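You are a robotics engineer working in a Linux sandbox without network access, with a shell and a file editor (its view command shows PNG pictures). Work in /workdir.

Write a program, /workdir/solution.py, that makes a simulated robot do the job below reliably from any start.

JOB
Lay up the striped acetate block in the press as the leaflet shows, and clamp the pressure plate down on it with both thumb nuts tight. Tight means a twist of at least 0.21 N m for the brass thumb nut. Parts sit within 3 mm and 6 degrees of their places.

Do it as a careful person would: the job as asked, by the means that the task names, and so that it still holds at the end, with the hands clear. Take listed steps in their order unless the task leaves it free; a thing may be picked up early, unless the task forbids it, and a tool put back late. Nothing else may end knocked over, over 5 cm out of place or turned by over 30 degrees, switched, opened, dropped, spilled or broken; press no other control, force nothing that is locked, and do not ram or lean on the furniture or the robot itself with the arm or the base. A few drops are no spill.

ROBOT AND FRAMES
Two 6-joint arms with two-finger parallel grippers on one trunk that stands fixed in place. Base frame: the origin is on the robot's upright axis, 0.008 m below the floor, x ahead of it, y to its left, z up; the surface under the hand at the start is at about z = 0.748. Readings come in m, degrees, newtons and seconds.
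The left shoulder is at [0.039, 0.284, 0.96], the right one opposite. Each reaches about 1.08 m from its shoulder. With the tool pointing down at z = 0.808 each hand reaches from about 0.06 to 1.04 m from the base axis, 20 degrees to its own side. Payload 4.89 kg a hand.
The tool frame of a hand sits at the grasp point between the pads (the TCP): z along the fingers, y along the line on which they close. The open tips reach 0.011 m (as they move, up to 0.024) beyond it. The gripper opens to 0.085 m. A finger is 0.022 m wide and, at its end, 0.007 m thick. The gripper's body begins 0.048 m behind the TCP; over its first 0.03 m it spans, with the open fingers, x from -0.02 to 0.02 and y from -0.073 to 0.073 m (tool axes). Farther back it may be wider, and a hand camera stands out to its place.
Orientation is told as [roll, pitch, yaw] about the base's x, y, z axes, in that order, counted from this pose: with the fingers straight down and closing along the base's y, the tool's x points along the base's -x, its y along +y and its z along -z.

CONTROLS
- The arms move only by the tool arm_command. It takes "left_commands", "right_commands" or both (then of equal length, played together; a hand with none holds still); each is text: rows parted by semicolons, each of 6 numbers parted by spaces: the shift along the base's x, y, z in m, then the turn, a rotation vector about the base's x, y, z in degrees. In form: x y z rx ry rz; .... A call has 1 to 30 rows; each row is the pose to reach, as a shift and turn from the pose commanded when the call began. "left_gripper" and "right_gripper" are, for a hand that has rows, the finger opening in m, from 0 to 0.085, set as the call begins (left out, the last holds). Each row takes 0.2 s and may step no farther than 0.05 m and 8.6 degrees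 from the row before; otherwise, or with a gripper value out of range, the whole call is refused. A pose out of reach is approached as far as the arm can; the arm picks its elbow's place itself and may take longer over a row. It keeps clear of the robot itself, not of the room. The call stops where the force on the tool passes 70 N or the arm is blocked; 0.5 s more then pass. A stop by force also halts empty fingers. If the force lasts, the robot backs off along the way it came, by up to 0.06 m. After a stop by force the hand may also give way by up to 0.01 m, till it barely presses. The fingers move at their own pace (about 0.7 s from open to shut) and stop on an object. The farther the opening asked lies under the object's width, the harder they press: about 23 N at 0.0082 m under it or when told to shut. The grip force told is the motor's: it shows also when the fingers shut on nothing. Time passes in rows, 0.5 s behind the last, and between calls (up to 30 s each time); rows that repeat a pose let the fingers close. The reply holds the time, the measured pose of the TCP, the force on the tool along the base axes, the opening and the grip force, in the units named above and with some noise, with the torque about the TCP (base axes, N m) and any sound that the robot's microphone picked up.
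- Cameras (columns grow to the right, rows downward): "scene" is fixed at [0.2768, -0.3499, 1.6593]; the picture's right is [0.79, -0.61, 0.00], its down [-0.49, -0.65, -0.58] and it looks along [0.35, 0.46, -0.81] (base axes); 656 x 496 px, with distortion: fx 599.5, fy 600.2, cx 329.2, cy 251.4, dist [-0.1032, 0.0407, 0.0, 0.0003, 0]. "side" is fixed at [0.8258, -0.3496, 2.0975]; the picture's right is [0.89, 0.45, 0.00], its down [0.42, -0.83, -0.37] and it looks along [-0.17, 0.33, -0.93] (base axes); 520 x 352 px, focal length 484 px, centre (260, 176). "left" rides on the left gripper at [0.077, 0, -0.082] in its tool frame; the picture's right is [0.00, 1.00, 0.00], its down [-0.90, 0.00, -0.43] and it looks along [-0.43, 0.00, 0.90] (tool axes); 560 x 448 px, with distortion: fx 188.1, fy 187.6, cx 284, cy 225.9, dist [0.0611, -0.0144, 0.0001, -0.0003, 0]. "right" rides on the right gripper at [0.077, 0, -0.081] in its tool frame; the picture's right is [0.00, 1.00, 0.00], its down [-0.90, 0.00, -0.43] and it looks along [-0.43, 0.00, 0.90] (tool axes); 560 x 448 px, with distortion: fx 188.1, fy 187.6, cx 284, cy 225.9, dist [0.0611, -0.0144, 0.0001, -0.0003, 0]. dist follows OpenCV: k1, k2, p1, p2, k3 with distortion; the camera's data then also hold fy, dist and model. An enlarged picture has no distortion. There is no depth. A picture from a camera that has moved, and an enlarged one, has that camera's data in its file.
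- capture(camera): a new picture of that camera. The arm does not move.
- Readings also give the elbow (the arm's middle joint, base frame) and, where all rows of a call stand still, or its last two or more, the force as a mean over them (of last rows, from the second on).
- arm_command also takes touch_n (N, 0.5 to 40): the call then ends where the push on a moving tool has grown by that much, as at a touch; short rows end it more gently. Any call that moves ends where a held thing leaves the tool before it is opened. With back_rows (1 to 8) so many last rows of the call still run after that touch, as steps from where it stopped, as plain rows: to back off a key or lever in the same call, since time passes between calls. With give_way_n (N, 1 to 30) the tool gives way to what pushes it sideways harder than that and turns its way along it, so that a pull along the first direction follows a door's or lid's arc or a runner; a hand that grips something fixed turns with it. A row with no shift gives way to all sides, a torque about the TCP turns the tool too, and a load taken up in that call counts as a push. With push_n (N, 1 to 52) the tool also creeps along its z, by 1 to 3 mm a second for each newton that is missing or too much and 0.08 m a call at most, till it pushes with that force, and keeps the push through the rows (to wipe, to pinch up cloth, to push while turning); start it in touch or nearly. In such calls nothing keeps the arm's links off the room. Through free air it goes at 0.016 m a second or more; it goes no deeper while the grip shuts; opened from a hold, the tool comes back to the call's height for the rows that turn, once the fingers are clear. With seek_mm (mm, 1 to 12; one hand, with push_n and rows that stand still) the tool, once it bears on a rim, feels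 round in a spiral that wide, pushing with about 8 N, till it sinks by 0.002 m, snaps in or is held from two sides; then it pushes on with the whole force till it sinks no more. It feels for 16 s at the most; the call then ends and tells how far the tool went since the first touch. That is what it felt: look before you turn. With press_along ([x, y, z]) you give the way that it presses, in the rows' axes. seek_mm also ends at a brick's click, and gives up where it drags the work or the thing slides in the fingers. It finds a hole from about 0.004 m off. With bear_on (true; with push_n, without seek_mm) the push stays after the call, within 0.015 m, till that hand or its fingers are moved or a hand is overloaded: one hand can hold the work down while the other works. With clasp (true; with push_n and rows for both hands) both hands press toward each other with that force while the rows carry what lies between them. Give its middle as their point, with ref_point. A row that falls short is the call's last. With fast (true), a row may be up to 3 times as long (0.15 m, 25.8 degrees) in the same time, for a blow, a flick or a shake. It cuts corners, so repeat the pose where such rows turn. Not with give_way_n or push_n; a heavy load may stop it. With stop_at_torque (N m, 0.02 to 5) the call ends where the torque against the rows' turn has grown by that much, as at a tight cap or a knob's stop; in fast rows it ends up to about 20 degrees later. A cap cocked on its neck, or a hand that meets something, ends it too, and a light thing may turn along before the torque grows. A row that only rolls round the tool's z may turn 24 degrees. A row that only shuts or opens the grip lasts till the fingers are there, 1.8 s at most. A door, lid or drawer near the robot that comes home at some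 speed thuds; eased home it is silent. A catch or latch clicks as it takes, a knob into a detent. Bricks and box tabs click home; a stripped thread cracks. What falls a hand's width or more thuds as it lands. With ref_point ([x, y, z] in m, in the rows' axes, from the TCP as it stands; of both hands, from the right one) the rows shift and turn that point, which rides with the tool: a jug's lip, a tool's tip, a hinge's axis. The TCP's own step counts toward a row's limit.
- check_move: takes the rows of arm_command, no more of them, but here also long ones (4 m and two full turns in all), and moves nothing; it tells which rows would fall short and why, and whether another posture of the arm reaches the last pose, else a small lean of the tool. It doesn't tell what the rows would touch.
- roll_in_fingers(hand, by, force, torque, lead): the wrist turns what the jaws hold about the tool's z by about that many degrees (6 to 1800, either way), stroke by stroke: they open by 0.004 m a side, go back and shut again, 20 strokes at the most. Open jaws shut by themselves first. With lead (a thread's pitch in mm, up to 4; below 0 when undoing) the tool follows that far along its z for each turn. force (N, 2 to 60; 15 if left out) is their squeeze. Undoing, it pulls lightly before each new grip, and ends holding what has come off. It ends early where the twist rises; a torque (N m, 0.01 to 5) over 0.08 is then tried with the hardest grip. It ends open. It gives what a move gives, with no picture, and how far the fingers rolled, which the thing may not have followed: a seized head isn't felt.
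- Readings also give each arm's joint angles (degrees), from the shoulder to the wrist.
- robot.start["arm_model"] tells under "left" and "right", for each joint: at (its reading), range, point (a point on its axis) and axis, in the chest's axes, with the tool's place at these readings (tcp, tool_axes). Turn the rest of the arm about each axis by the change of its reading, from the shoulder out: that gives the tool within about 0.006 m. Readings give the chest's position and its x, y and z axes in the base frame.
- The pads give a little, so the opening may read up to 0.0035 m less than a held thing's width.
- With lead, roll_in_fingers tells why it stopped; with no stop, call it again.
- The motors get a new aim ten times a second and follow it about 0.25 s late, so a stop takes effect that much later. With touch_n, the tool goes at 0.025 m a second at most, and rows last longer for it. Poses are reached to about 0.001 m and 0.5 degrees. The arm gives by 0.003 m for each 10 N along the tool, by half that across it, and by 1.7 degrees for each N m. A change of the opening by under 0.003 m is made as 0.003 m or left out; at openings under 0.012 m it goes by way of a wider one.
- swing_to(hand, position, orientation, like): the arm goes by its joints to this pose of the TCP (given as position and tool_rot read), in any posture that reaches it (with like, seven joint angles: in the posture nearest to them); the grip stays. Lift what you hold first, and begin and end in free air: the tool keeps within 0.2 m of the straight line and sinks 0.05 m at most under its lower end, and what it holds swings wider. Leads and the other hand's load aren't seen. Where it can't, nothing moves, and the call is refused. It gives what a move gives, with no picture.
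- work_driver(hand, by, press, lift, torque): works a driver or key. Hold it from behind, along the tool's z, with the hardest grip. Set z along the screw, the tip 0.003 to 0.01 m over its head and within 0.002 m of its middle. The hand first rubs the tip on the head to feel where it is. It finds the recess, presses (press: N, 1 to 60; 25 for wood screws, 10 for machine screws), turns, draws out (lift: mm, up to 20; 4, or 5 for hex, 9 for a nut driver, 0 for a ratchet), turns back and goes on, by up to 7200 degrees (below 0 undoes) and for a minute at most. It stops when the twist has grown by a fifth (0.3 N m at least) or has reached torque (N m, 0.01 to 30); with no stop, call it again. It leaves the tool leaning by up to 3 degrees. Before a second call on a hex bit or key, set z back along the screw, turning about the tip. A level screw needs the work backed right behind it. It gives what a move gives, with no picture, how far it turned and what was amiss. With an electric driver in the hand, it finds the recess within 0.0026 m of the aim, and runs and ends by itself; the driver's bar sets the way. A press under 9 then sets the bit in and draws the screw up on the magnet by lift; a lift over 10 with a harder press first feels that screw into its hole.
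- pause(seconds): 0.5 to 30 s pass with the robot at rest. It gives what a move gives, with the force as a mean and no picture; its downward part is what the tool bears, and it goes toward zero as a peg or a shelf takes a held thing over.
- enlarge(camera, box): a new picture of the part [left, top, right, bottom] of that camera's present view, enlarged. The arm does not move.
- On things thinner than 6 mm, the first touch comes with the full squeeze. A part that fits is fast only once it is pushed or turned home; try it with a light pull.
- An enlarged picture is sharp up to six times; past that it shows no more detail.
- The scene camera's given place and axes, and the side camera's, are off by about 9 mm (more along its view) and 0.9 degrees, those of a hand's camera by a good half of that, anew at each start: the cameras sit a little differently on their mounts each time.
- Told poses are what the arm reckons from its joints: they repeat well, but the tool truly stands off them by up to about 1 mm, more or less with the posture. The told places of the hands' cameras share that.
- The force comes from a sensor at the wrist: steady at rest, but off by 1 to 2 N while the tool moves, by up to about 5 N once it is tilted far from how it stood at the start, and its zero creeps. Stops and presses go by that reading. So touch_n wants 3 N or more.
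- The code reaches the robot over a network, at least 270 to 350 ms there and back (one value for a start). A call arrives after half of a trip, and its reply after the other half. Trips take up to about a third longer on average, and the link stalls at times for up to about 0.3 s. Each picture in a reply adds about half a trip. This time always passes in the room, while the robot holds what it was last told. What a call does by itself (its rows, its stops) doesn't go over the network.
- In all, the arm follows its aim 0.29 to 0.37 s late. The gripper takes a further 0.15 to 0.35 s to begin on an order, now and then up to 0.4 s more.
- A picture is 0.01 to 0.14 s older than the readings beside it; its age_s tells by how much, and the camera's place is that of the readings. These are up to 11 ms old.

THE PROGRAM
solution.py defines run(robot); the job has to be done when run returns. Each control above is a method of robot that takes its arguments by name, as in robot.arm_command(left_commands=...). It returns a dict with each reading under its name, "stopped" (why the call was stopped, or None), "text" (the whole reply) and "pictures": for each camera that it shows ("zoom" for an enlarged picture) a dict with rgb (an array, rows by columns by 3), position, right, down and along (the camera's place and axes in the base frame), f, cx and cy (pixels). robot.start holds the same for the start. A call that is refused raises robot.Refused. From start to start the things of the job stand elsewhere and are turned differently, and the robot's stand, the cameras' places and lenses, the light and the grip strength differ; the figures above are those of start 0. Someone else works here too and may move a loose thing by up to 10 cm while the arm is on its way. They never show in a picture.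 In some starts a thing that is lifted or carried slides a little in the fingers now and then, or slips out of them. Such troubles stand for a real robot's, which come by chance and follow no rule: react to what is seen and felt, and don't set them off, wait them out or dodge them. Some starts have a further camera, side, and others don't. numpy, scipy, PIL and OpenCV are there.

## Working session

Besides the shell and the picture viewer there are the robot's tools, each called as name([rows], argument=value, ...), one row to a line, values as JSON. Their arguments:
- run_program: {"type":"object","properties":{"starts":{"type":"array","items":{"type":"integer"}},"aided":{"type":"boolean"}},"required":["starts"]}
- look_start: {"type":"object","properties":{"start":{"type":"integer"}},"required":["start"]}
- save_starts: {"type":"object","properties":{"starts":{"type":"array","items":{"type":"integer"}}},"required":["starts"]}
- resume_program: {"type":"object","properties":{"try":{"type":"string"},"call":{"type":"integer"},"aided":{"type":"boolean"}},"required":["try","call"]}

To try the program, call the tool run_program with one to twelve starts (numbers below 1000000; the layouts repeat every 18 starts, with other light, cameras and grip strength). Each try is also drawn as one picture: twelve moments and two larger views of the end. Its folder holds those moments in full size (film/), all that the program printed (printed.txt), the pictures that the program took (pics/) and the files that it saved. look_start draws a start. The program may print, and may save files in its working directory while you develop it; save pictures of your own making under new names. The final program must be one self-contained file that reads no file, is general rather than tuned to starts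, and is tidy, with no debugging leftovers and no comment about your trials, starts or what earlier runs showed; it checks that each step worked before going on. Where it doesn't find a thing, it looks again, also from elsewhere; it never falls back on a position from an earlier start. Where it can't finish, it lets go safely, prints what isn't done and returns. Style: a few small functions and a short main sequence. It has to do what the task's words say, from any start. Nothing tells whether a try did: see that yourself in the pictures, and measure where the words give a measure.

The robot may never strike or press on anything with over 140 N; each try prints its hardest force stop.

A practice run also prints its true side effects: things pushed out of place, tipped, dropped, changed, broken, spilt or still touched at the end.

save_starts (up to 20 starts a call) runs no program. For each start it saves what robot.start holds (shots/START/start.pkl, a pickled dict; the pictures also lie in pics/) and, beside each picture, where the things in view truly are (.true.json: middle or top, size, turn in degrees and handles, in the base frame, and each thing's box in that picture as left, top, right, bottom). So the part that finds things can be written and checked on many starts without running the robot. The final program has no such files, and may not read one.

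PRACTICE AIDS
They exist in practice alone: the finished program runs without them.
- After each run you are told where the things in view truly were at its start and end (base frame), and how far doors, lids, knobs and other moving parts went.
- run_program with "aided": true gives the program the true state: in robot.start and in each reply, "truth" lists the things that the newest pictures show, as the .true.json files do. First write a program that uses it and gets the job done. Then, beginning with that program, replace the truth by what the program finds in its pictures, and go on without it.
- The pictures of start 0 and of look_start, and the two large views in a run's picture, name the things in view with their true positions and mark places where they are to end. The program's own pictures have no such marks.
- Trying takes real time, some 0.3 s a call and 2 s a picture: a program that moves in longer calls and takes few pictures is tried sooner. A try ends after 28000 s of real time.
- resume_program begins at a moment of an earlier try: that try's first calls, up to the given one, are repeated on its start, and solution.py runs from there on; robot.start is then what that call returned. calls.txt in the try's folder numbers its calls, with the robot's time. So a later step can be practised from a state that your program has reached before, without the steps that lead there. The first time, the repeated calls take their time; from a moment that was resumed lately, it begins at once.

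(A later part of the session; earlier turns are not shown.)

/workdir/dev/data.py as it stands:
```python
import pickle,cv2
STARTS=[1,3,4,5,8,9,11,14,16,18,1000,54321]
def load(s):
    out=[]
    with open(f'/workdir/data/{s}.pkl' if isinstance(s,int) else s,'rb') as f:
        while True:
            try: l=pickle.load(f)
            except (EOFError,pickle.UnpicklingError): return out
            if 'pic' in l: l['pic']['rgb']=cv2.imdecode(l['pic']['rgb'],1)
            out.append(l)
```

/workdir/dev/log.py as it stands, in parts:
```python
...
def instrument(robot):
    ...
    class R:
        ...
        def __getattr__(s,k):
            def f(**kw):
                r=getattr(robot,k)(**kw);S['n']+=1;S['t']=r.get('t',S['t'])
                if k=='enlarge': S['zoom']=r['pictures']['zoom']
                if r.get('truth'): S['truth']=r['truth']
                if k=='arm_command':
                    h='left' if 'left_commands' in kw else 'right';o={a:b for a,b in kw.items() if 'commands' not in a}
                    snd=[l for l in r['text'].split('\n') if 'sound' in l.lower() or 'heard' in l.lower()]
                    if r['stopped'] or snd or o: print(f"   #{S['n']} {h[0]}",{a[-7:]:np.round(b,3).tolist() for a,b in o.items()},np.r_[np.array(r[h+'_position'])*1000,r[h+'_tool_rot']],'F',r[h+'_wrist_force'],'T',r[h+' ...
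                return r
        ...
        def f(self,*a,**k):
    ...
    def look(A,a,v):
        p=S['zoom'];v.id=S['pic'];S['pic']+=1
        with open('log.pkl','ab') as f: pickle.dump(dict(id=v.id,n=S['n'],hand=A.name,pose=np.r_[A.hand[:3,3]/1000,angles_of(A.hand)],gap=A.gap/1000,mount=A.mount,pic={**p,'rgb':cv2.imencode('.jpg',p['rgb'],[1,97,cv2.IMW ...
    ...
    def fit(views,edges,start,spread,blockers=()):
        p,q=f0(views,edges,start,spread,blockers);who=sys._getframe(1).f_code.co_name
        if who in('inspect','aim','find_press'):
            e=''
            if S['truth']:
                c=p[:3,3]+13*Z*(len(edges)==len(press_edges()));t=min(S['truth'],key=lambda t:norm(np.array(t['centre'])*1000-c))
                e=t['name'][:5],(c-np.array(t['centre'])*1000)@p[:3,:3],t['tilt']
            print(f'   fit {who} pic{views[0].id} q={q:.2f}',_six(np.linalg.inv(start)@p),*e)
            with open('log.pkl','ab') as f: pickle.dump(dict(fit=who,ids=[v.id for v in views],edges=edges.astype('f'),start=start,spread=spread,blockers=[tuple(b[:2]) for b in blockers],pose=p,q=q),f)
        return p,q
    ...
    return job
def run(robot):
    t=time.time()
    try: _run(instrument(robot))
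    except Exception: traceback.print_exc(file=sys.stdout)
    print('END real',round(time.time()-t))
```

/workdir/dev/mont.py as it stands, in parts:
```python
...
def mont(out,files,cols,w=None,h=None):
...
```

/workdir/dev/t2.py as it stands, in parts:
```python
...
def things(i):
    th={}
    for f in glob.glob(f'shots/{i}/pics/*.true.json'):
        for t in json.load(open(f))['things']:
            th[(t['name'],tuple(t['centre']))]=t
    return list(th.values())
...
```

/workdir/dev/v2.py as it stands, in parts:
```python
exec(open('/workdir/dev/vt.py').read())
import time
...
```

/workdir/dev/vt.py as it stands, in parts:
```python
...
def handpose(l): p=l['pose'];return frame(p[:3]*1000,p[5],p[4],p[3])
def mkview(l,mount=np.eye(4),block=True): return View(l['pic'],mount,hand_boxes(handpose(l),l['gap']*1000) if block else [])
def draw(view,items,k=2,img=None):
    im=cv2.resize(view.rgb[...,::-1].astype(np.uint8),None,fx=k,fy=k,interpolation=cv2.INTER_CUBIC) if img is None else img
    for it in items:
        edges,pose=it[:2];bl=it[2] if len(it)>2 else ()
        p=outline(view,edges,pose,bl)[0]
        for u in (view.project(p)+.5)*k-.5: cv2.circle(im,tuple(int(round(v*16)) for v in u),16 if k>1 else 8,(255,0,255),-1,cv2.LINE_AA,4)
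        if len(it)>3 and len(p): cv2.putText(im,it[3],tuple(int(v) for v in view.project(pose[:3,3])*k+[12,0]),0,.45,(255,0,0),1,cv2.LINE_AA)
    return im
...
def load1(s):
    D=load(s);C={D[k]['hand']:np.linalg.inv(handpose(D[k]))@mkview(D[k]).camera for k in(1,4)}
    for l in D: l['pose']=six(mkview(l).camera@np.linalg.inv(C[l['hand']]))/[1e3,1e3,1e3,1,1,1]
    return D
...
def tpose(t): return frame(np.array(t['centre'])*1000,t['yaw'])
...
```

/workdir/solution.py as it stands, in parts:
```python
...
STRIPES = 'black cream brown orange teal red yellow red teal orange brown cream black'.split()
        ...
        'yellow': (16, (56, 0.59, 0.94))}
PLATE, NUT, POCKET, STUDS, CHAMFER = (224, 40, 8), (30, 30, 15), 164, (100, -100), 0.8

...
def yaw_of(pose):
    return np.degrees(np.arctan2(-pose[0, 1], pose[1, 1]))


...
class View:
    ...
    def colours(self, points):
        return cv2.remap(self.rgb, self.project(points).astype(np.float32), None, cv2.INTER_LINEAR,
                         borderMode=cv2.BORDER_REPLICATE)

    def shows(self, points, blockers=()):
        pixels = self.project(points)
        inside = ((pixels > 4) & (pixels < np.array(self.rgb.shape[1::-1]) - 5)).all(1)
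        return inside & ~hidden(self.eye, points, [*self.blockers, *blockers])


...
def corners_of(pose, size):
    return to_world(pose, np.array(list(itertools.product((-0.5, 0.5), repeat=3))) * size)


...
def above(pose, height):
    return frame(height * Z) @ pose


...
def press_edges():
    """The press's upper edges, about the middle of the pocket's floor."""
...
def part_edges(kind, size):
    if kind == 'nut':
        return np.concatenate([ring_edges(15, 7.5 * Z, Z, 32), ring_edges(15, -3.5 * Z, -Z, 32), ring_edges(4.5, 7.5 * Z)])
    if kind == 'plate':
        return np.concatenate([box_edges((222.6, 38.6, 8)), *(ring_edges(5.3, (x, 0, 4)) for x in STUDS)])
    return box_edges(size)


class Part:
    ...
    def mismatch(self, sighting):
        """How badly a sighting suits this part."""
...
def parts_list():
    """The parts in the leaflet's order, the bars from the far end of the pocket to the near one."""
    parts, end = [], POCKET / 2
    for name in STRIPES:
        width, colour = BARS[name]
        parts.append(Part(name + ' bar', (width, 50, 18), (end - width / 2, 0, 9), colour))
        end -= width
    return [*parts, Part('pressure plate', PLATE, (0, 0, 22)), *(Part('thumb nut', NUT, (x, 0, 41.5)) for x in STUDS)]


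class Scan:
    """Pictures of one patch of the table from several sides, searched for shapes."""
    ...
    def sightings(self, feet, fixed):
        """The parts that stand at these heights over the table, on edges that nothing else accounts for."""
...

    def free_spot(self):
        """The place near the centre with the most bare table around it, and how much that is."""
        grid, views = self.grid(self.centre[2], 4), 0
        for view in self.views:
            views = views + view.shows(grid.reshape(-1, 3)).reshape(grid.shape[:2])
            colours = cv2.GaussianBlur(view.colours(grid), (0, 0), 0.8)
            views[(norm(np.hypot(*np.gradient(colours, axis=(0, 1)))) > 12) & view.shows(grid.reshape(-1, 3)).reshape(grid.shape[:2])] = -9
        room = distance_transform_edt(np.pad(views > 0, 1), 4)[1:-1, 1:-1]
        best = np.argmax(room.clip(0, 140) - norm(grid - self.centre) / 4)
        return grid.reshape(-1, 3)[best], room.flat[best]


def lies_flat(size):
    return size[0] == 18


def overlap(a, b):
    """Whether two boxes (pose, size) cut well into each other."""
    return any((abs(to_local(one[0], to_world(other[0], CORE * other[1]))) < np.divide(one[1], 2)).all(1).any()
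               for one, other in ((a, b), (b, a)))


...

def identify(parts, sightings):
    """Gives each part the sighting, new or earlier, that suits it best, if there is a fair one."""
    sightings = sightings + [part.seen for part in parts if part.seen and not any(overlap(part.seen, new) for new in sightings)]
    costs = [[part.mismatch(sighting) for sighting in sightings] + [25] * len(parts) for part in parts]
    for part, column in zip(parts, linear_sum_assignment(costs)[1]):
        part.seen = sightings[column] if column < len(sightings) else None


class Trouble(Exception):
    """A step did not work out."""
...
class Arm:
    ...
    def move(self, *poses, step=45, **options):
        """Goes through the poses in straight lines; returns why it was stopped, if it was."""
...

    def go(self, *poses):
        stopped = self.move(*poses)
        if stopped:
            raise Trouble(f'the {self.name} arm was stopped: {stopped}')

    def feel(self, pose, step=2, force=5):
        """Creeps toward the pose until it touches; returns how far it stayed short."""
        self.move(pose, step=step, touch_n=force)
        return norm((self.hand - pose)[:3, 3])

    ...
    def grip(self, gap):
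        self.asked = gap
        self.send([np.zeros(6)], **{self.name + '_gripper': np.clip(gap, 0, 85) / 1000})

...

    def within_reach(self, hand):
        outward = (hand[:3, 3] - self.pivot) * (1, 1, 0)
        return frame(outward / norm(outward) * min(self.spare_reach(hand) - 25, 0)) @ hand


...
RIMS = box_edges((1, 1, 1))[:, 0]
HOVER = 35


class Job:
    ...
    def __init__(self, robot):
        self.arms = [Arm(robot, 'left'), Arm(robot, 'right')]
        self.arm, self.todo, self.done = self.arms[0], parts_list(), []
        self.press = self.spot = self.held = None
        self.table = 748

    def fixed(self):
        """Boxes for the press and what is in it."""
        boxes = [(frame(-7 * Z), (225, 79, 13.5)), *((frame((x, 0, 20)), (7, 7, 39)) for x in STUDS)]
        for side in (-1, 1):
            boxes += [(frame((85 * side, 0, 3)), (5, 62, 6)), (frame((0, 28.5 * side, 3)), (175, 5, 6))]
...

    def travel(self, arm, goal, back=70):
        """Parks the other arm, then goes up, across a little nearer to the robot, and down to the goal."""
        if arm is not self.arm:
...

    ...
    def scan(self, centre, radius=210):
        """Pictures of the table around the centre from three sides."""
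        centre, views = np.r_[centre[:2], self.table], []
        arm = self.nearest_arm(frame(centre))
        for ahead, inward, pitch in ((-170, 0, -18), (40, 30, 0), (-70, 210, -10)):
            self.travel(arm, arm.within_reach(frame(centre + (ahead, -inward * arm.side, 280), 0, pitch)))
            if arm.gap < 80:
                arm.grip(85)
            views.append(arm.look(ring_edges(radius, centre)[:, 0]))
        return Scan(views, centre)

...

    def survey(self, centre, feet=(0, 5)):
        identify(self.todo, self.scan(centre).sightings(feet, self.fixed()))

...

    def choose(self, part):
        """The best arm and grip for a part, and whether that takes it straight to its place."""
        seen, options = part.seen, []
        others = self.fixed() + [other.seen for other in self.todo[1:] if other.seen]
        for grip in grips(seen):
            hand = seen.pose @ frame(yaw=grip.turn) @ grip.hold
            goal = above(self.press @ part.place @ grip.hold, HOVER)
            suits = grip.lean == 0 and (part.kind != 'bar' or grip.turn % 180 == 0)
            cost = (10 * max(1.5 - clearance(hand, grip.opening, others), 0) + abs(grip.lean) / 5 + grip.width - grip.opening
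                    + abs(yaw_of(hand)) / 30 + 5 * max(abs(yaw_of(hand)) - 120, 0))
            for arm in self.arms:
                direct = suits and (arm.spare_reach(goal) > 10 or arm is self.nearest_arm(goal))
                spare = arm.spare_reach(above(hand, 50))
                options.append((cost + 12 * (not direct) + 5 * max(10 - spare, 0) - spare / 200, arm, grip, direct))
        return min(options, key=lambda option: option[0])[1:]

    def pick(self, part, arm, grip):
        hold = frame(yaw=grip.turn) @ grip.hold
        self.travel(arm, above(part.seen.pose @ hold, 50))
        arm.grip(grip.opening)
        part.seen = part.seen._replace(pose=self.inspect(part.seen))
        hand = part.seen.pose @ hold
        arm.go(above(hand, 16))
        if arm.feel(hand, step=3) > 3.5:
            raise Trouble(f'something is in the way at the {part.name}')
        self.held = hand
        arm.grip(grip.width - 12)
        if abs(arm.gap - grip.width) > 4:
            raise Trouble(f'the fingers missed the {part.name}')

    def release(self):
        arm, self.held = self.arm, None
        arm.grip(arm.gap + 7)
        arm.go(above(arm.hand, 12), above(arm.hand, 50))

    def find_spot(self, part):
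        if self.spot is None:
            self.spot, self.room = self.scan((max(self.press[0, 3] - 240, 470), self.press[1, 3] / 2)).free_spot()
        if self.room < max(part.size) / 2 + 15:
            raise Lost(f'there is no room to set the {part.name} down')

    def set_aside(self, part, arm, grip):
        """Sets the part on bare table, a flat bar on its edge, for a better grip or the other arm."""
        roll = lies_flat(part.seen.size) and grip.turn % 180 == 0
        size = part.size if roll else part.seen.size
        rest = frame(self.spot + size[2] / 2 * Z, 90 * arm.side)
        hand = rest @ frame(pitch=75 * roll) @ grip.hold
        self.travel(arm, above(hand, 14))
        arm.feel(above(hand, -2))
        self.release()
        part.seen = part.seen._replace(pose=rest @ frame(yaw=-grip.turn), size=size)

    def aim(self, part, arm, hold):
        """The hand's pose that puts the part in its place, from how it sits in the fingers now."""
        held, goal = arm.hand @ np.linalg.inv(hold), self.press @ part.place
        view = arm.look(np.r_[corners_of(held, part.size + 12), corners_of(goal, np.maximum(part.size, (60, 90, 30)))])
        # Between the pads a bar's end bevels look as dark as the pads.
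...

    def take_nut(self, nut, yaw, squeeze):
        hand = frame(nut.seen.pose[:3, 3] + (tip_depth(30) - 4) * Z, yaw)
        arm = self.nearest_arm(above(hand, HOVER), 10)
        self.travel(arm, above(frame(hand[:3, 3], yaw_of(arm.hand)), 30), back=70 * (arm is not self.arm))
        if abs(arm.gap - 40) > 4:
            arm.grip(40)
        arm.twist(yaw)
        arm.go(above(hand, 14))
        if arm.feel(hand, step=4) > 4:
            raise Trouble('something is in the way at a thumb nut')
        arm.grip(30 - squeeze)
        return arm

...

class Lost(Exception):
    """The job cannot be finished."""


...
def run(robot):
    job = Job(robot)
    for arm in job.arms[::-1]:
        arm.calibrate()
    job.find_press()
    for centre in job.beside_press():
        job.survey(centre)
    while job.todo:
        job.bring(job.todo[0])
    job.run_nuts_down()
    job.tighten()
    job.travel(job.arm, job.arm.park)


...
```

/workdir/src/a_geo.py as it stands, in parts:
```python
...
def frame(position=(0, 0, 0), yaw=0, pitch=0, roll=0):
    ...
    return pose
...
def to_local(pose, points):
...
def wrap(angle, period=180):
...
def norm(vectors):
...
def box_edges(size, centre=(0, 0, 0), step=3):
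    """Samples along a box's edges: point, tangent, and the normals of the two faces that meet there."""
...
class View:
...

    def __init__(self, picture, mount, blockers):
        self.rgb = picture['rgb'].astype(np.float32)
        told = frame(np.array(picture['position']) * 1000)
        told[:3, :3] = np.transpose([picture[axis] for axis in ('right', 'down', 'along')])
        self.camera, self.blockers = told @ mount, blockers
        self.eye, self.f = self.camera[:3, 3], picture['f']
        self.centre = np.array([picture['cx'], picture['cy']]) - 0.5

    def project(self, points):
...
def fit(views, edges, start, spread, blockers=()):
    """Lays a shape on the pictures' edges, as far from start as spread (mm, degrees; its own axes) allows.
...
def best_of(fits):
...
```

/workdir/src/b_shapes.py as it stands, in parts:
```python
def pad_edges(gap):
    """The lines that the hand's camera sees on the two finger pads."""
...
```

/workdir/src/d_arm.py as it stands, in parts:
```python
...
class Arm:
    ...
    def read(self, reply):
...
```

```bash
cd /workdir && cat > dev/v3.py <<'E'
exec(open('/workdir/dev/vt.py').read())
import time
def loadrun(r):
    L=load(glob.glob(f'/workdir/runs/{r}*/log.pkl')[0] if '_' not in r else f'/workdir/runs/{r}/log.pkl')
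    P={l['id']:l for l in L if 'pic' in l};F=[l for l in L if 'fit' in l]
    return P,F
def vw(l): return mkview(l,l['mount'])
def show(r,ids,cols=3,w=600,out='v/a.png'):
    P,F=loadrun(r);ims=[]
    for i in ids:
        im=draw(vw(P[i]),[(f['edges'],f['pose'],f['blockers']) for f in F if i in f['ids']],2)
        cv2.putText(im,str(i),(10,40),0,1.2,(0,0,255),2);ims.append(im)
    mont(out,ims,cols,w)
E
cat > dev/show.py <<'E'
exec(open('/workdir/dev/v3.py').read())
ids=[int(a) for a in sys.argv[2:]];show(sys.argv[1],ids,*((3,600) if len(ids)<=6 else (4,450)))
E
python dev/show.py 016 14 16 17 19 32 34; sed -n '150,252p' runs/016_start37/out.txt | grep -v gripper | cut -c1-170 | head -50
```

```text
   #231 r {'touch_n': 5} [804.5  90.9 804.4  -0.3  -0.9  26.5] F [0.6, 0.3, 0.1] T 0.03 gap 49.9 35.4 stopped in row 7 (right hand): the force on the tool changed by as m
   short 18.6
   fit aim pic45 q=0.87 [-2.8  0.   4.8 -0.   2.3  0. ] red a [-5.5  0.4  5.4] 0
   fit aim pic45 q=0.69 [ 0.  -0.7 -1.2  0.   0.  -0.1] aceta [ 0.2 -0.1 -0.1] 0
   #236 r {'touch_n': 5} [806.3  90.9 804.3   0.2  -3.3  26.5] F [0.2, -0.2, 0.4] T 0.03 gap 49.9 34.2 stopped in row 4 (right hand): the force on the tool changed by as 
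   short 23.4
   fit aim pic46 q=0.65 [ 1.2 -0.1 -1.7 -0.  -0.8  0. ] red a [-4.   0.6  3.8] 2
   fit aim pic46 q=0.53 [ 0.  -0.5 -1.1  0.  -0.  -0.1] aceta [0.3 0.1 0.1] 0
   #241 r {'touch_n': 5} [804.5  91.6 804.2   0.2  -2.7  26.5] F [0.3, 0.2, 0.0] T 0.03 gap 49.9 35.0 stopped in row 6 (right hand): the force on the tool changed by as m
   short 21.5
   fit aim pic47 q=0.77 [ 1.7 -0.2 -2.6  0.  -0.5  0. ] red a [-2.3  0.3  1.4] 2
   fit aim pic47 q=0.62 [-0.  -0.4 -0.   0.  -0.  -0.1] aceta [0.2 0.3 1.2] 0
   #246 r {'touch_n': 5} [804.2  89.9 804.2   0.1  -2.   26.5] F [0.3, 0.5, 0.7] T 0.03 gap 49.9 35.1 stopped in row 7 (right hand): the force on the tool changed by as m
   short 17.7
   fit aim pic48 q=0.73 [ 0.1 -0.  -0.5  0.  -0.3  0. ] red a [-2.  -0.2  0.8] 1
   fit aim pic48 q=0.46 [-0.  -0.2 -0.3  0.   0.  -0.1] aceta [0.2 0.4 0.9] 0
   #251 r {'touch_n': 5} [802.3  90.2 804.1   0.1  -1.9  26.5] F [0.3, -0.4, 0.0] T 0.03 gap 49.9 35.0 stopped in row 8 (right hand): the force on the tool changed by as 
   short 17.6
   fit aim pic49 q=0.70 [-2.2 -0.3  3.2 -0.   2.1  0. ] red a [-4.3 -0.2  4.1] 0
   fit aim pic49 q=0.63 [-0.  -0.4 -1.1  0.  -0.  -0.2] aceta [0.2 0.2 0.1] 0
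   #256 r {'touch_n': 5} [805.7  91.8 803.9   0.2  -4.   26.5] F [0.8, 1.0, 0.3] T 0.02 gap 49.9 34.9 stopped in row 5 (right hand): the force on the tool changed by as m
   short 21.8
   fit aim pic50 q=0.92 [ 2.7  0.4 -4.2 -0.  -4.1 -0. ] red a [-1.3  0.3  0.4] 3
   fit aim pic50 q=0.58 [ 0.  -0.4 -1.3  0.   0.  -0.1] aceta [ 0.3  0.2 -0.1] 0
   #261 r {'touch_n': 5} [802.4  92.7 804.6   0.1   0.4  26.5] F [-0.3, -0.2, 0.4] T 0.03 gap 49.9 34.5 stopped in row 7 (right hand): the force on the tool changed by as
   short 18.3
   fit aim pic51 q=0.86 [ 0.1  0.2 -1.  -0.  -2.2  0.1] red a [-0.9  0.  -0. ] 1
   fit aim pic51 q=0.50 [-0.  -0.1 -0.2  0.   0.  -0.2] aceta [0.2 0.5 1. ] 0
   #266 r {'touch_n': 5} [806.1  90.  804.9   0.    2.5  26.5] F [0.3, 0.3, 0.6] T 0.02 gap 49.9 34.8 stopped in row 8 (right hand): the force on the tool changed by as m
   short 16.5
   fit aim pic52 q=0.83 [ 0.3 -0.   0.2 -0.  -0.5  0. ] red a [-1.3  0.5  0.4] 3
   fit aim pic52 q=0.73 [-0.  -0.6 -1.4  0.   0.  -0.2] aceta [ 0.2  0.1 -0.2] 0
   #271 r {'touch_n': 5} [803.   88.9 803.9  -0.1   3.2  26. ] F [1.1, 0.2, -0.9] T 0.01 gap 49.9 34.8 stopped in row 7 (right hand): the force on the tool changed by as 
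   short 17.0
   fit aim pic53 q=0.86 [-0.5  0.   0.4  0.  -0.9 -0.1] red a [-1.   0.2  0.7] 4
   fit aim pic53 q=0.68 [ 0.  -0.6 -1.3  0.   0.  -0.2] aceta [ 0.2 -0.  -0.1] 0
   #276 r {'touch_n': 5} [806.1  92.7 805.1   0.    3.8  26.5] F [0.3, 0.4, 0.8] T 0.02 gap 49.9 34.5 stopped in row 7 (right hand): the force on the tool changed by as m
   short 18.8
Looking again: the red bar does not go into its place.
let_go #277 t=517
   #279 r {'touch_n': 5} [778.   41.2 807.1   0.1   2.5  32.8] F [0.6, 0.3, -0.9] T 0.02 gap 49.9 35.0 
   #280 r {'touch_n': 5} [750.5 -10.1 791.5   0.    1.   38.6] F [0.5, -0.4, -0.5] T 0.02 gap 49.9 34.8 
   #281 r {'touch_n': 5} [729.3 -50.9 783.8   0.    0.5  44. ] F [-0.4, -0.4, 1.4] T 0.02 gap 49.9 34.9 stopped in row 27 (right hand): the force on the tool changed by a
   short 20.9
search #283 t=541 red bar [805.4  91.7 820.9]
survey #283 t=541 [805.4  91.7 820.9] range(0, 40, 5)
   red[734. -49. 756.]5 yel[713. 280. 758.]5 red[794. 291. 758.]12 tea[716. 465. 758.]3 ora[828. 100. 788.]7 bro[715. 327. 757.]1 cre[742. 376. 757.]3 bla[ 736. -221.  75
pick #293 t=558 red bar right turn0 lean0 open58.0
   fit inspect pic57 q=0.40 [-0.6 -0.   0.3  0.  -0.  -5.5] red a [-0.9 -0.7 -3.3] 13
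Looking again: the bar is not where it should be.
```

View /workdir/v/a.png

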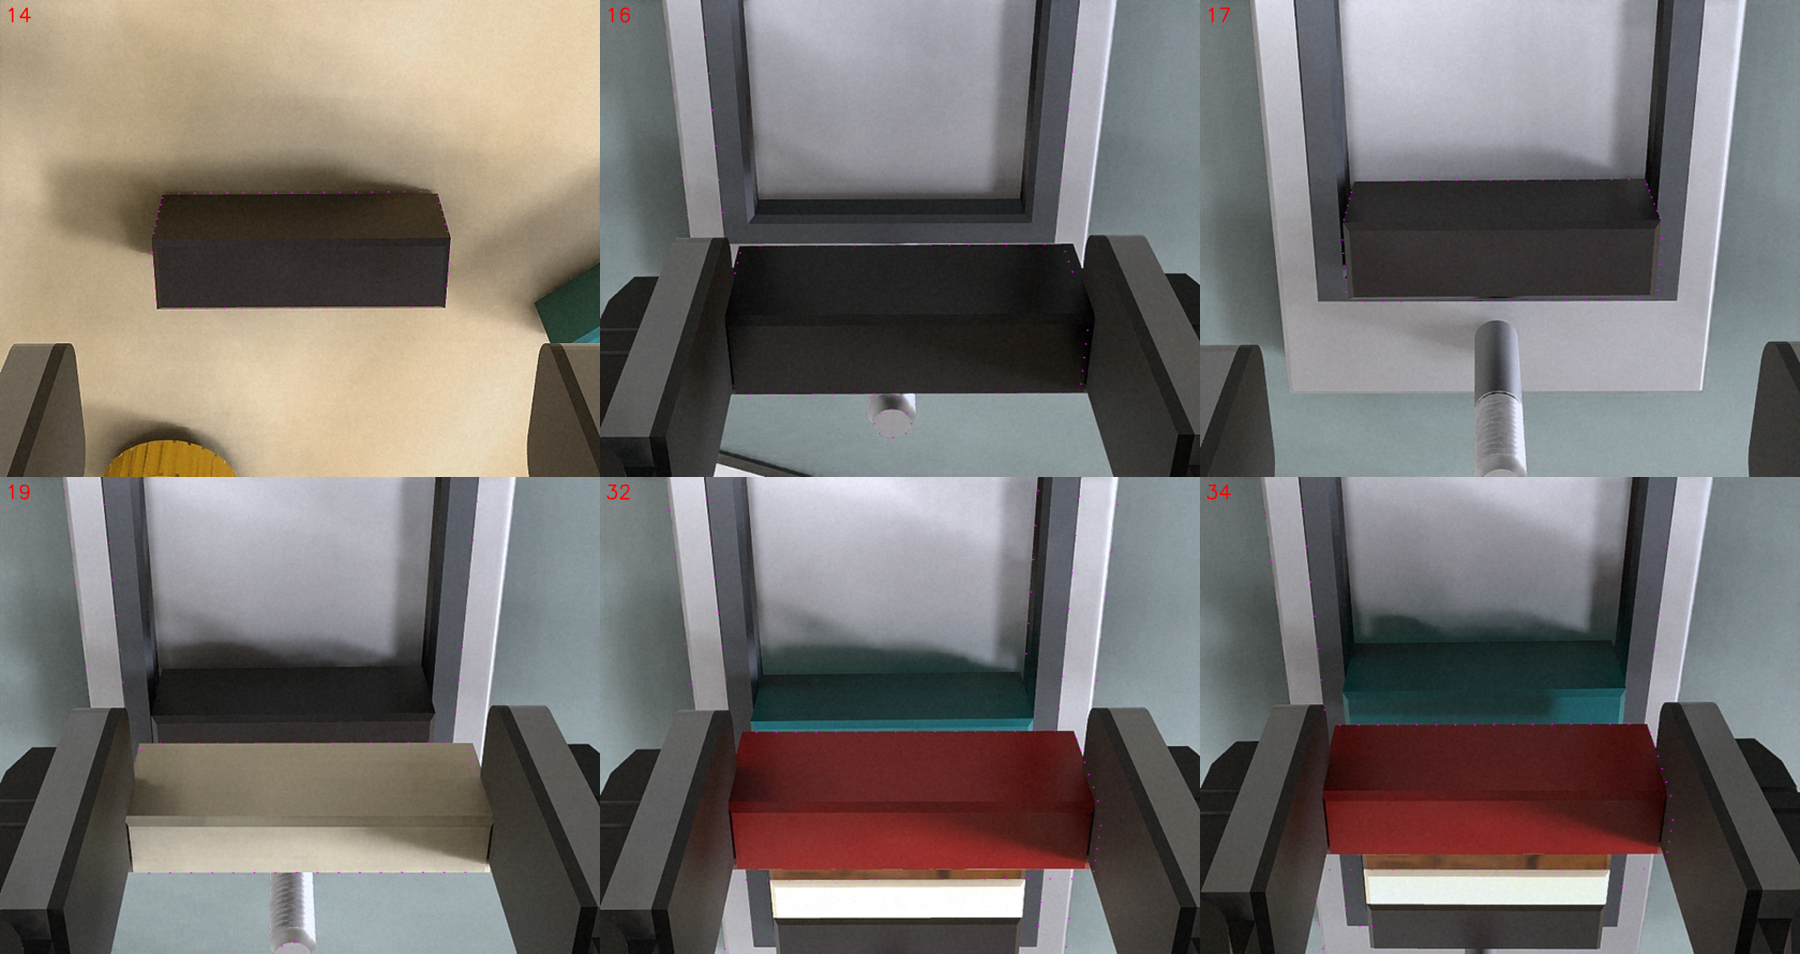

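```bash
cd /workdir && grep -A3 "^let_go" runs/016_start37/out.txt | cut -c1-250 | head -12; sed -n '275,281p' runs/016_start37/calls.txt | cut -c1-600; grep -E "^(pick|Looking|search)" runs/016_start37/out.txt
```

```text
let_go #204 t=378
   #206 l {'touch_n': 5} [716.5 424.8 779.5  -0.1   0.  -90.9] F [0.3, -0.1, 2.2] T 0.02 gap 49.9 35.4 stopped in row 8 (left hand): the force on the tool changed by as much as was asked; the commanded pose now li
   short 1.7
   #207 l {'gripper': 0.057} [716.4 424.7 779.5  -0.1   0.  -90.9] F [-0.2, -0.1, 1.1] T 0.02 gap 56.8 0.1 
--
let_go #277 t=517
   #279 r {'touch_n': 5} [778.   41.2 807.1   0.1   2.5  32.8] F [0.6, 0.3, -0.9] T 0.02 gap 49.9 35.0 
   #280 r {'touch_n': 5} [750.5 -10.1 791.5   0.    1.   38.6] F [0.5, -0.4, -0.5] T 0.02 gap 49.9 34.8 
   #281 r {'touch_n': 5} [729.3 -50.9 783.8   0.    0.5  44. ] F [-0.4, -0.4, 1.4] T 0.02 gap 49.9 34.9 stopped in row 27 (right hand): the force on the tool changed by as much as was asked; the commanded pose now 
--
let_go #298 t=594
   #299 r {'gripper': 0.064} [730.6 -52.5 828.   -0.1   0.   44.9] F [0.1, 0.4, -0.2] T 0.03 gap 64.1 0.0 
275 512.9 s arm_command
276 515.0 s arm_command
277 516.6 s arm_command
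278 517.8 s arm_command
279 524.9 s arm_command
280 531.9 s arm_command
281 538.0 s arm_command
pick #48 t=94 black bar right turn0 lean0 open58.0
pick #60 t=123 black bar left turn0 lean0 open58.0
pick #78 t=160 cream bar left turn0 lean0 open58.0
pick #95 t=192 brown bar right turn90 lean0 open22.0
pick #107 t=221 brown bar left turn180 lean0 open58.0
pick #125 t=253 orange bar left turn180 lean0 open58.0
pick #142 t=283 teal bar left turn0 lean0 open58.0
pick #159 t=312 red bar left turn0 lean0 open58.0
Looking again: the red bar cannot be lined up with the press.
search #208 t=390 red bar [802.   90.2 819.7]
pick #218 t=406 red bar right turn0 lean0 open58.0
Looking again: the red bar does not go into its place.
search #283 t=541 red bar [805.4  91.7 820.9]
pick #293 t=558 red bar right turn0 lean0 open58.0
Looking again: the bar is not where it should be.
search #300 t=598 red bar [730.6 -52.5 828. ]
pick #310 t=612 red bar right turn0 lean0 open58.0
Looking again: the bar is not where it should be.
search #316 t=644 red bar [726.  -52.6 827.8]
pick #326 t=659 red bar right turn0 lean0 open58.0
Looking again: the bar is not where it should be.
search #332 t=692 red bar [726.1 -52.5 828. ]
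pick #342 t=707 red bar right turn0 lean0 open58.0
Looking again: the bar is not where it should be.
search #348 t=739 red bar [728.1 -52.6 826.9]
pick #358 t=754 red bar right turn0 lean0 open58.0
Looking again: the bar is not where it should be.
search #364 t=787 red bar [726.  -52.9 828.2]
pick #374 t=802 red bar right turn0 lean0 open58.0
Looking again: the bar is not where it should be.
```

```bash
cd /workdir && cat > dev/t.py <<'E'
exec(open('/workdir/dev/v3.py').read())
def cal(l):
    view=mkview(l,block=False)
    to_camera = np.linalg.inv(view.camera) @ handpose(l)
    edges = pad_edges(l['gap']*1000) @ to_camera[:3, :3].T
    edges[:, 0] += to_camera[:3, 3]
    seen,q=best_of([fit([view], edges, view.camera@frame(d*Z), (5, 5, 4, 0.35, 0.35, 0.35)) for d in (-14,-7,0,7,14)])
    return np.linalg.inv(seen)@view.camera,q
H=[]
for s in STARTS:
    D=load1(s);M={D[k]['hand']:cal(D[k]) for k in (1,4)}
    print(s,[round(m[1],2) for m in M.values()],end=';')
    for l in D:
        if l.get('tag','').startswith(('held','pre')):
            l['mount']=M[l['hand']][0];l['s']=s
            l['t']=min(l['truth'],key=lambda t:norm(np.array(t['centre'])-l['pose'][:3]+[0,0,.02]))
            l['pic']['rgb']=cv2.imencode('.png',l['pic']['rgb'])[1];H.append(l)
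with open('data2/H.pkl','wb') as f:
    for l in H: pickle.dump(l,f)
print(len(H),[l['tag'] for l in H[:16]])
E
python dev/t.py
cat > dev/t.py <<'E'
exec(open('/workdir/dev/v3.py').read())
H=[l for l in load('data2/H.pkl') if l['tag'].startswith('held') and 'bar' in l['t']['name'] and abs(l['gap']-.05)<.002]
ims=[]
for l in H[:40:2]:
    v=vw(l);p=tpose(l['t']);h=handpose(l);u=v.project(p[:3,3]+25*h[:3,1]).astype(int)
    ims.append(v.rgb[max(u[1]-70,0):u[1]+70,u[0]-70:u[0]+50,::-1].astype(np.uint8))
mont('v/a.png',ims,7,250);print(len(H),v.f)
E
python dev/t.py
```

```text
1 [np.float64(1.0), np.float64(1.0)];3 [np.float64(0.99), np.float64(0.95)];4 [np.float64(1.0), np.float64(0.99)];5 [np.float64(1.0), np.float64(1.0)];8 [np.float64(1.0), np.float64(0.98)];9 [np.float64(0.94), np.float64(0.99)];11 [np.float64(0.96), np.float64(1.0)];14 [np.float64(1.0), np.float64(0.95)];16 [np.float64(0.91), np.float64(0.95)];18 [np.float64(0.92), np.float64(1.0)];1000 [np.float64(1.0), np.float64(1.0)];54321 [np.float64(1.0), np.float64(1.0)];212 ['press', 'press', 'press', 'pre cream acetate bar', 'held cream acetate bar', 'pre brown acetate bar', 'held brown acetate bar', 'pre orange acetate bar', 'held orange acetate bar', 'pre teal acetate bar', 'held teal acetate bar', 'pre red acetate bar', 'held red acetate bar', 'pre yellow acetate bar', 'held yellow acetate bar', 'pre pressure plate']
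70 662.5
```

View /workdir/v/a.png

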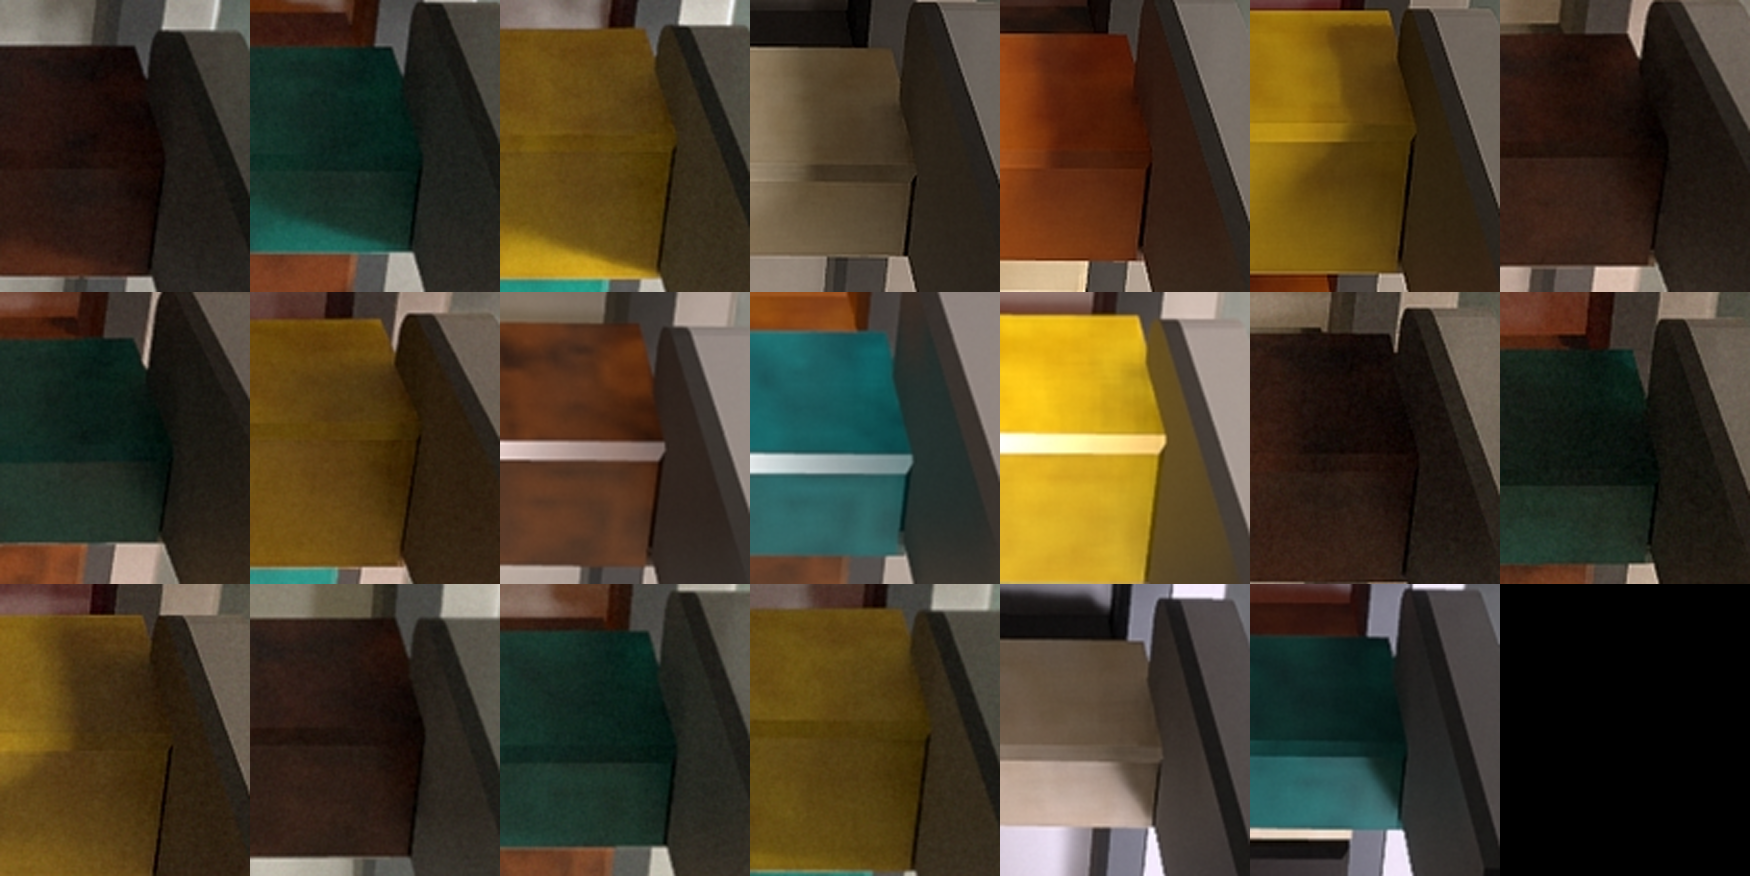

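```bash
cd /workdir && cat > dev/t.py <<'E'
exec(open('/workdir/dev/v3.py').read())
A=load('data2/H.pkl')
H=[l for l in A if l['tag'].startswith('held') and 'bar' in l['t']['name'] and abs(l['gap']-.05)<.002]
Pre=[l for l in A if l['tag'].startswith('pre') and 'bar' in l['t']['name'] and norm(np.array(l['t']['centre'][:2])-l['pose'][:2])<.012]
def stat(tag,R): R=np.array(R);print(tag,'med',np.median(R,0),'sd',R.std(0),'max',abs(R[:,:-1]).max(0),'minq',R[:,-1].min().round(2))
S=[]
for CHAMFER in (.8,1.0):
  R=[]
  for l in Pre:
    v=vw(l);p=frame(tpose(l['t'])[:3,3],l['pose'][5]+wrap(l['t']['yaw']-l['pose'][5]));f,q=fit([v],box_edges(np.array(l['t']['size'])*1000),p@frame((1,-1,1)),(1.5,1.5,1.5,0,0,2));R.append(np.r_[rel(p,f)[[0,1,2,5]],q])
  stat(f'pre {CHAMFER}',R)
  for a,b in ((0,.4),(0,.8),(0.2,.8),(.4,.4)):
    R=[];S=[]
    for l in H:
        v=vw(l);v.blockers=[];h=handpose(l);size=np.array(l['t']['size'])*1000
        nom=h@frame((12.5-size[0]/2,0,-20.2));t=to_local(h,tpose(l['t'])[:3,3])
        e=box_edges(size,step=2);end=abs(e[:,0,1])>24.99;e[:,0,1]-=np.sign(e[:,0,1])*end*np.where(e[:,1,2]==1,a,b)
        f,q=fit([v],e,nom,(1.5,.3,2,0,.7,.3));R.append(np.r_[to_local(h,f[:3,3])-t,rel(h,f)[4],q]);S.append(t-to_local(h,nom[:3,3]))
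    stat(f'{CHAMFER} {a} {b}',R)
print(np.array([s for s in S if norm(s)>1.8]))
E
python dev/t.py
```

```text
pre 0.8 med [-0.21  0.07  0.08  0.07  0.93] sd [0.58 0.58 0.47 0.31 0.1 ] max [1.94 1.49 1.48 0.84] minq 0.57
0.8 0 0.4 med [ 0.87 -0.07 -0.96 -0.13  0.82] sd [0.55 0.49 0.75 0.26 0.06] max [2.1  1.22 2.1  0.75] minq 0.57
0.8 0 0.8 med [ 0.42 -0.1  -0.44 -0.38  0.8 ] sd [0.73 0.48 0.87 0.28 0.08] max [2.36 1.17 2.79 0.83] minq 0.5
0.8 0.2 0.8 med [ 0.27 -0.11 -0.17 -0.58  0.8 ] sd [0.72 0.51 0.82 0.35 0.09] max [2.35 1.66 2.8  0.95] minq 0.43
0.8 0.4 0.4 med [ 0.51 -0.04 -0.63 -0.38  0.75] sd [0.68 0.51 0.91 0.34 0.07] max [2.24 1.31 3.15 1.11] minq 0.45
pre 1.0 med [-0.46  0.07  0.46  0.08  0.98] sd [0.57 0.55 0.51 0.31 0.09] max [2.09 1.49 1.93 0.68] minq 0.59
1.0 0 0.4 med [ 0.35 -0.02 -0.26  0.29  0.82] sd [0.44 0.48 0.74 0.26 0.06] max [1.6  1.28 2.08 1.01] minq 0.59
1.0 0 0.8 med [-0.11 -0.08  0.18 -0.    0.82] sd [0.52 0.49 0.73 0.19 0.08] max [2.23 1.28 2.54 0.51] minq 0.54
1.0 0.2 0.8 med [-0.11 -0.07  0.32 -0.08  0.81] sd [0.57 0.47 0.72 0.24 0.08] max [2.59 1.21 2.66 0.71] minq 0.52
1.0 0.4 0.4 med [-0.11 -0.    0.16 -0.11  0.77] sd [0.5  0.51 0.69 0.29 0.06] max [2.25 1.45 2.31 0.81] minq 0.55
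[[-1.02  0.51 -1.63]
 [ 0.12  0.84 -2.65]
 [-0.55  0.11 -3.04]
 [-0.16  0.65 -3.83]
 [-1.95 -0.66 -1.42]
 [-0.1   0.14 -2.13]
 [ 1.67 -0.41  0.54]
 [-1.68  0.21 -1.14]]
```

```bash
cd /workdir
python - <<'E'
def sub(f,*pairs):
    s=open(f).read()
    for a,b in pairs:
        assert s.count(a)==1,(a,s.count(a));s=s.replace(a,b)
    open(f,'w').write(s)
def cut(f,a,b,new):
    s=open(f).read();i=s.index(a);j=s.index(b,i+1) if b else len(s);open(f,'w').write(s[:i]+new+s[j:])
import inspect
open('dev/ed.py','w').write('''def sub(f,*pairs):
    s=open(f).read()
    for a,b in pairs:
        assert s.count(a)==1,(a,s.count(a));s=s.replace(a,b)
    open(f,'w').write(s)
def cut(f,a,b,new):
    s=open(f).read();i=s.index(a);j=s.index(b,i+1) if b else len(s);open(f,'w').write(s[:i]+new+s[j:])
A,B,C,D,E=['/workdir/src/'+n+'.py' for n in 'a_geo b_shapes c_find d_arm e_job'.split()]
''')
exec(open('dev/ed.py').read())
sub(A,("(100, -100), 0.8","(100, -100), 0.9"))
cut(C,"def identify",None,'''def identify(parts, sightings):
    """Shares the sightings out among the parts; none goes to a part if it suits another kind much better."""
    least = np.array([min(part.mismatch(sighting) for part in parts_list()) for sighting in sightings])
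    costs = np.array([[part.mismatch(sighting) for sighting in sightings] for part in parts])
    costs = np.c_[np.where(costs < least + 4, costs, 1e3), np.full((len(parts), len(parts)), 25)]
    for part, column in zip(parts, linear_sum_assignment(costs)[1]):
        part.seen = sightings[column] if column < len(sightings) else None
''')
cut(C,"    def free_spot","\n\ndef lies_flat",'''    def free_spot(self):
        """The place near the centre with the most bare table around it, and how much that is."""
        grid, seen, busy = self.grid(self.centre[2], 4), False, False
        for view in self.views:
            shown = view.shows(grid.reshape(-1, 3)).reshape(grid.shape[:2])
            slope = np.hypot(*np.gradient(cv2.GaussianBlur(view.colours(grid), (0, 0), 0.8), axis=(0, 1)))
            seen, busy = seen | shown, busy | shown & (norm(slope) > 12)
        room = distance_transform_edt(np.pad(seen & ~busy, 1), 4)[1:-1, 1:-1]
        best = np.argmax(room.clip(0, 140) - norm(grid - self.centre) / 4)
        return grid.reshape(-1, 3)[best], room.flat[best]
''')
cut(D,"    def go(","    def feel",'''    def go(self, *poses):
        poses = [self.within_reach(pose, 2) for pose in poses]
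        stopped = self.move(*poses)
        if stopped or norm((self.hand - poses[-1])[:3, 3]) > 8:
            raise Trouble(f'the {self.name} arm did not arrive ({stopped or "out of reach"})')

''')
sub(D,("def within_reach(self, hand):","def within_reach(self, hand, spare):"),("- 25, 0)","- spare, 0)"),("        self.asked = gap\n",""))
sub(E,("0, pitch)))\n","0, pitch), 25))\n"),("self.press = self.spot = self.held = None\n        self.table = 748","self.press = self.spot = self.held = None\n        self.table, self.missed = 748, []"))
cut(E,"    def survey","    def choose",'''    def find_spot(self):
        self.spot, room = self.scan((max(self.press[0, 3] - 240, 440), self.press[1, 3] / 2)).free_spot()
        if room < 50:
            raise Trouble('there is no bare table to set parts down on')

    def survey(self, centres, feet):
        """Looks around the centres for the parts whose place is not known."""
        found = []
        for centre in centres:
            found += self.scan(centre).sightings(feet, self.fixed() + self.loose() + found)
        found = [seen for seen in found if sum(overlap(seen, miss) for miss in self.missed) < 3]
        identify([part for part in self.todo if not part.seen], found)

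    def loose(self):
        return [part.seen[:2] for part in self.todo if part.seen]

    def beside_press(self):
        return [self.press[:3, 3] + (15, 260 * arm.side, 0) for arm in self.arms]

    def search(self, part, clue):
        """Looks for a missing part, first where it was lost, also on top of other things."""
        around = [self.press[:3, 3], *self.beside_press()]
        for centre in (clue, *around, *(centre - 220 * X for centre in around)):
            self.survey([centre], range(0, 40, 5))
            if part.seen:
                return
        raise Trouble(f'the {part.name} is not to be seen')

    def inspect(self, seen, spread, tilts=((0, 0),)):
        """The exact pose of a part under the hand, levelled."""
        view = self.arm.look(corners_of(seen.pose, seen.size + (24, 24, 6)))
        others = [box for box in self.fixed() + self.loose() if not overlap(box, seen)]
        for tilt in tilts:
            pose, share = fit([view], part_edges(seen.kind, seen.size), seen.pose @ frame(0, 0, *tilt),
                              np.array([1, 1, 1, 2 * any(tilt), 3 * any(tilt), 1]) * spread, others)
            if share > (0.7 if any(tilt) else 0.45):
                return frame(pose[:3, 3], yaw_of(pose))
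        raise Trouble(f'the {seen.kind} is not where it should be')

''')
cut(E,"    def pick","    def take_nut",'''    def pick(self, part, arm, grip):
        hold = frame(yaw=grip.turn) @ grip.hold
        self.travel(arm, above(part.seen.pose @ hold, 50))
        arm.grip(grip.opening)
        hand = self.inspect(part.seen, 1.6, TILTS) @ hold
        arm.go(above(hand, 16))
        if arm.feel(hand, step=3) > 3.5:
            raise Trouble(f'something is in the way at the {part.name}')
        arm.grip(grip.width - 12)
        if abs(arm.gap - grip.width) > 4:
            raise Trouble(f'the fingers missed the {part.name}')

    def release(self):
        arm = self.arm
        arm.grip(arm.gap + 7)
        arm.go(above(arm.hand, 12), above(arm.hand, 50))

    def set_aside(self, part, arm, grip):
        """Sets the part on bare table, a flat bar on its edge, for a better grip or the other arm."""
        roll = lies_flat(part.seen.size) and grip.turn % 180 == 0
        size = part.size if roll else part.seen.size
        rest = frame(self.spot + size[2] / 2 * Z, 90 * arm.side)
        hand = rest @ frame(pitch=75 * roll) @ grip.hold
        self.travel(arm, above(hand, 16))
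        arm.feel(above(hand, -2))
        self.release()
        part.seen = part.seen._replace(pose=rest @ frame(yaw=-grip.turn), size=size)

    def aim(self, part, arm, grip):
        """The press's pose, and the hand's pose on the part as it sits in the fingers now."""
        held = arm.hand @ np.linalg.inv(grip.hold)
        press, press_share = fit([arm.look(corners_of(self.press, (240, 90, 10)))], press_edges(), self.press,
                                 (1.2, 1.2, 1.2, 0, 0, 0.3), [*self.fixed(), (held, part.size + 4)])
        view = arm.look(corners_of(held, part.size + 12))
        view.blockers = view.blockers * (part.kind != 'bar')
        # Between the pads a bar's end bevels look as dark as the pads.
        edges = part_edges(part.kind, part.size - CHAMFER * Y)
        held, share = fit([view], edges, held, (1.5, 0.3, 2, 0, 1.5 if part.kind == 'plate' else 0.5, 0.3))
        if min(share, press_share) < 0.4:
            raise Trouble(f'the {part.name} cannot be lined up with the press')
        return press, np.linalg.inv(held) @ arm.hand

    def insert(self, part, arm, grip):
        """Lowers the part into its place, feeling for it; a bar is then slid up to the one before."""
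        slides = len(self.done) < len(STRIPES) - 1
        self.travel(arm, above(self.press @ part.place @ grip.hold, HOVER))
        for x, y in ((0, 0), (0, 0), (0, 1), (0, -1), (-1.5, 0), (1.5, 0)):
            press, hold = self.aim(part, arm, grip)
            hand = press @ part.place @ frame((x - 3 * slides, y, 0)) @ hold
            arm.go(above(hand, HOVER - 10))
            if arm.feel(hand) < 3:
                break
            arm.go(above(arm.hand, 8), above(hand, HOVER))
        else:
            raise Trouble(f'the {part.name} does not go into its place')
        if slides:
            arm.feel(frame(5 * press[:3, 0]) @ arm.hand, step=1, force=4)
        self.release()
        part.seen = part.seen._replace(pose=press @ part.place, size=part.size)
        self.inspect(part.seen, 0.6)

    def bring(self, part):
        """Takes one part to its place; after a mishap it is set aside if still held, or else looked for."""
        clue = self.press[:3, 3]
        for _ in range(10):
            if not part.seen:
                self.search(part, clue)
            arm, grip, direct = self.choose(part)
            if attempt(self.pick, part, arm, grip):
                if direct and attempt(self.insert, part, arm, grip):
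                    return self.done.append(self.todo.pop(0))
                if abs(arm.gap - grip.width) < 4 and attempt(self.set_aside, part, arm, grip):
                    continue
            self.missed.append(part.seen)
            clue, part.seen = arm.hand[:3, 3], None
            attempt(self.release)
        raise Trouble(f'the {part.name} could not be put in its place')

''')
cut(E,"class Lost","def run(robot",'''def attempt(step, *arguments):
    try:
        step(*arguments)
    except Trouble as trouble:
        print(f'Mishap: {trouble}.')
        return False
    return True


''')
sub(E,("    for centre in job.beside_press():\n        job.survey(centre)\n","    job.find_spot()\n    job.survey(job.beside_press(), (0, 5))\n"),
 ("HOVER = 35\n","TILTS = sorted(itertools.product(range(-30, 31, 15), range(-21, 22, 7)), key=norm)\nHOVER = 35\n"))
sub(B,("        end -= width\n","        end -= width\n    parts[-1].place[0, 3] -= (end + POCKET / 2) / 2\n"))
sub('dev/log.py',("if who in('inspect','aim','find_press'):","if who in('inspect','aim','find_press') and (abs(spread[3])<1e-3 or q>.7):"),
 ("if r['stopped'] or snd or o: print","if r['stopped'] or snd or 'stop_at_torque' in o or 'push_n' in o or o.get('touch_n')==4 or o and r[h+'_gripper_force']>5 and 'touch_n' not in o: print"),("[:110]","[:70]"))
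E
cat src/*.py dev/log.py > solution.py; python -c "import solution"; python -m pyflakes solution.py 2>/dev/null | head
cat > dev/t.py <<'E'
exec(open('/workdir/dev/v3.py').read())
P,F=loadrun('016')
for f in F:
    if f['fit']=='inspect' and f['ids'][0]>=57:
        for tilt in TILTS:
            pose, share = fit([vw(P[f['ids'][0]])], f['edges'].astype(float), f['start'] @ frame(0, 0, *tilt), np.array([1, 1, 1, 2 * any(tilt), 3 * any(tilt), 1]) * 1.6, f['blockers'])
            if share > (0.7 if any(tilt) else 0.45): print(tilt,six(pose),share);break
        else: print('none',six(f['start']))
print(Scan([vw(P[i]) for i in (11,12,13)],np.array([558,44,743.])).free_spot())
identify(parts_list()[:2],[])
E
python dev/t.py
```

```text
(-15, 0) [734.19 -48.04 757.61   5.82 -16.61  41.65] 0.7384039413781813
(0, -7) [734.57 -48.09 757.59   3.34  -6.89  41.45] 0.7397125473728886
(0, 0) [734.21 -48.43 757.67   0.    -0.    39.44] 0.4928549336798397
(-15, 0) [733.39 -48.42 758.46   8.56 -13.3   42.83] 0.7008833664434926
(0, 0) [734.11 -48.56 757.93   0.    -0.    39.4 ] 0.4565706356072131
(0, 7) [734.04 -47.27 757.46   8.88  -6.93  43.96] 0.7784156357800519
(array([534., 148., 743.]), np.float64(136.0))
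```

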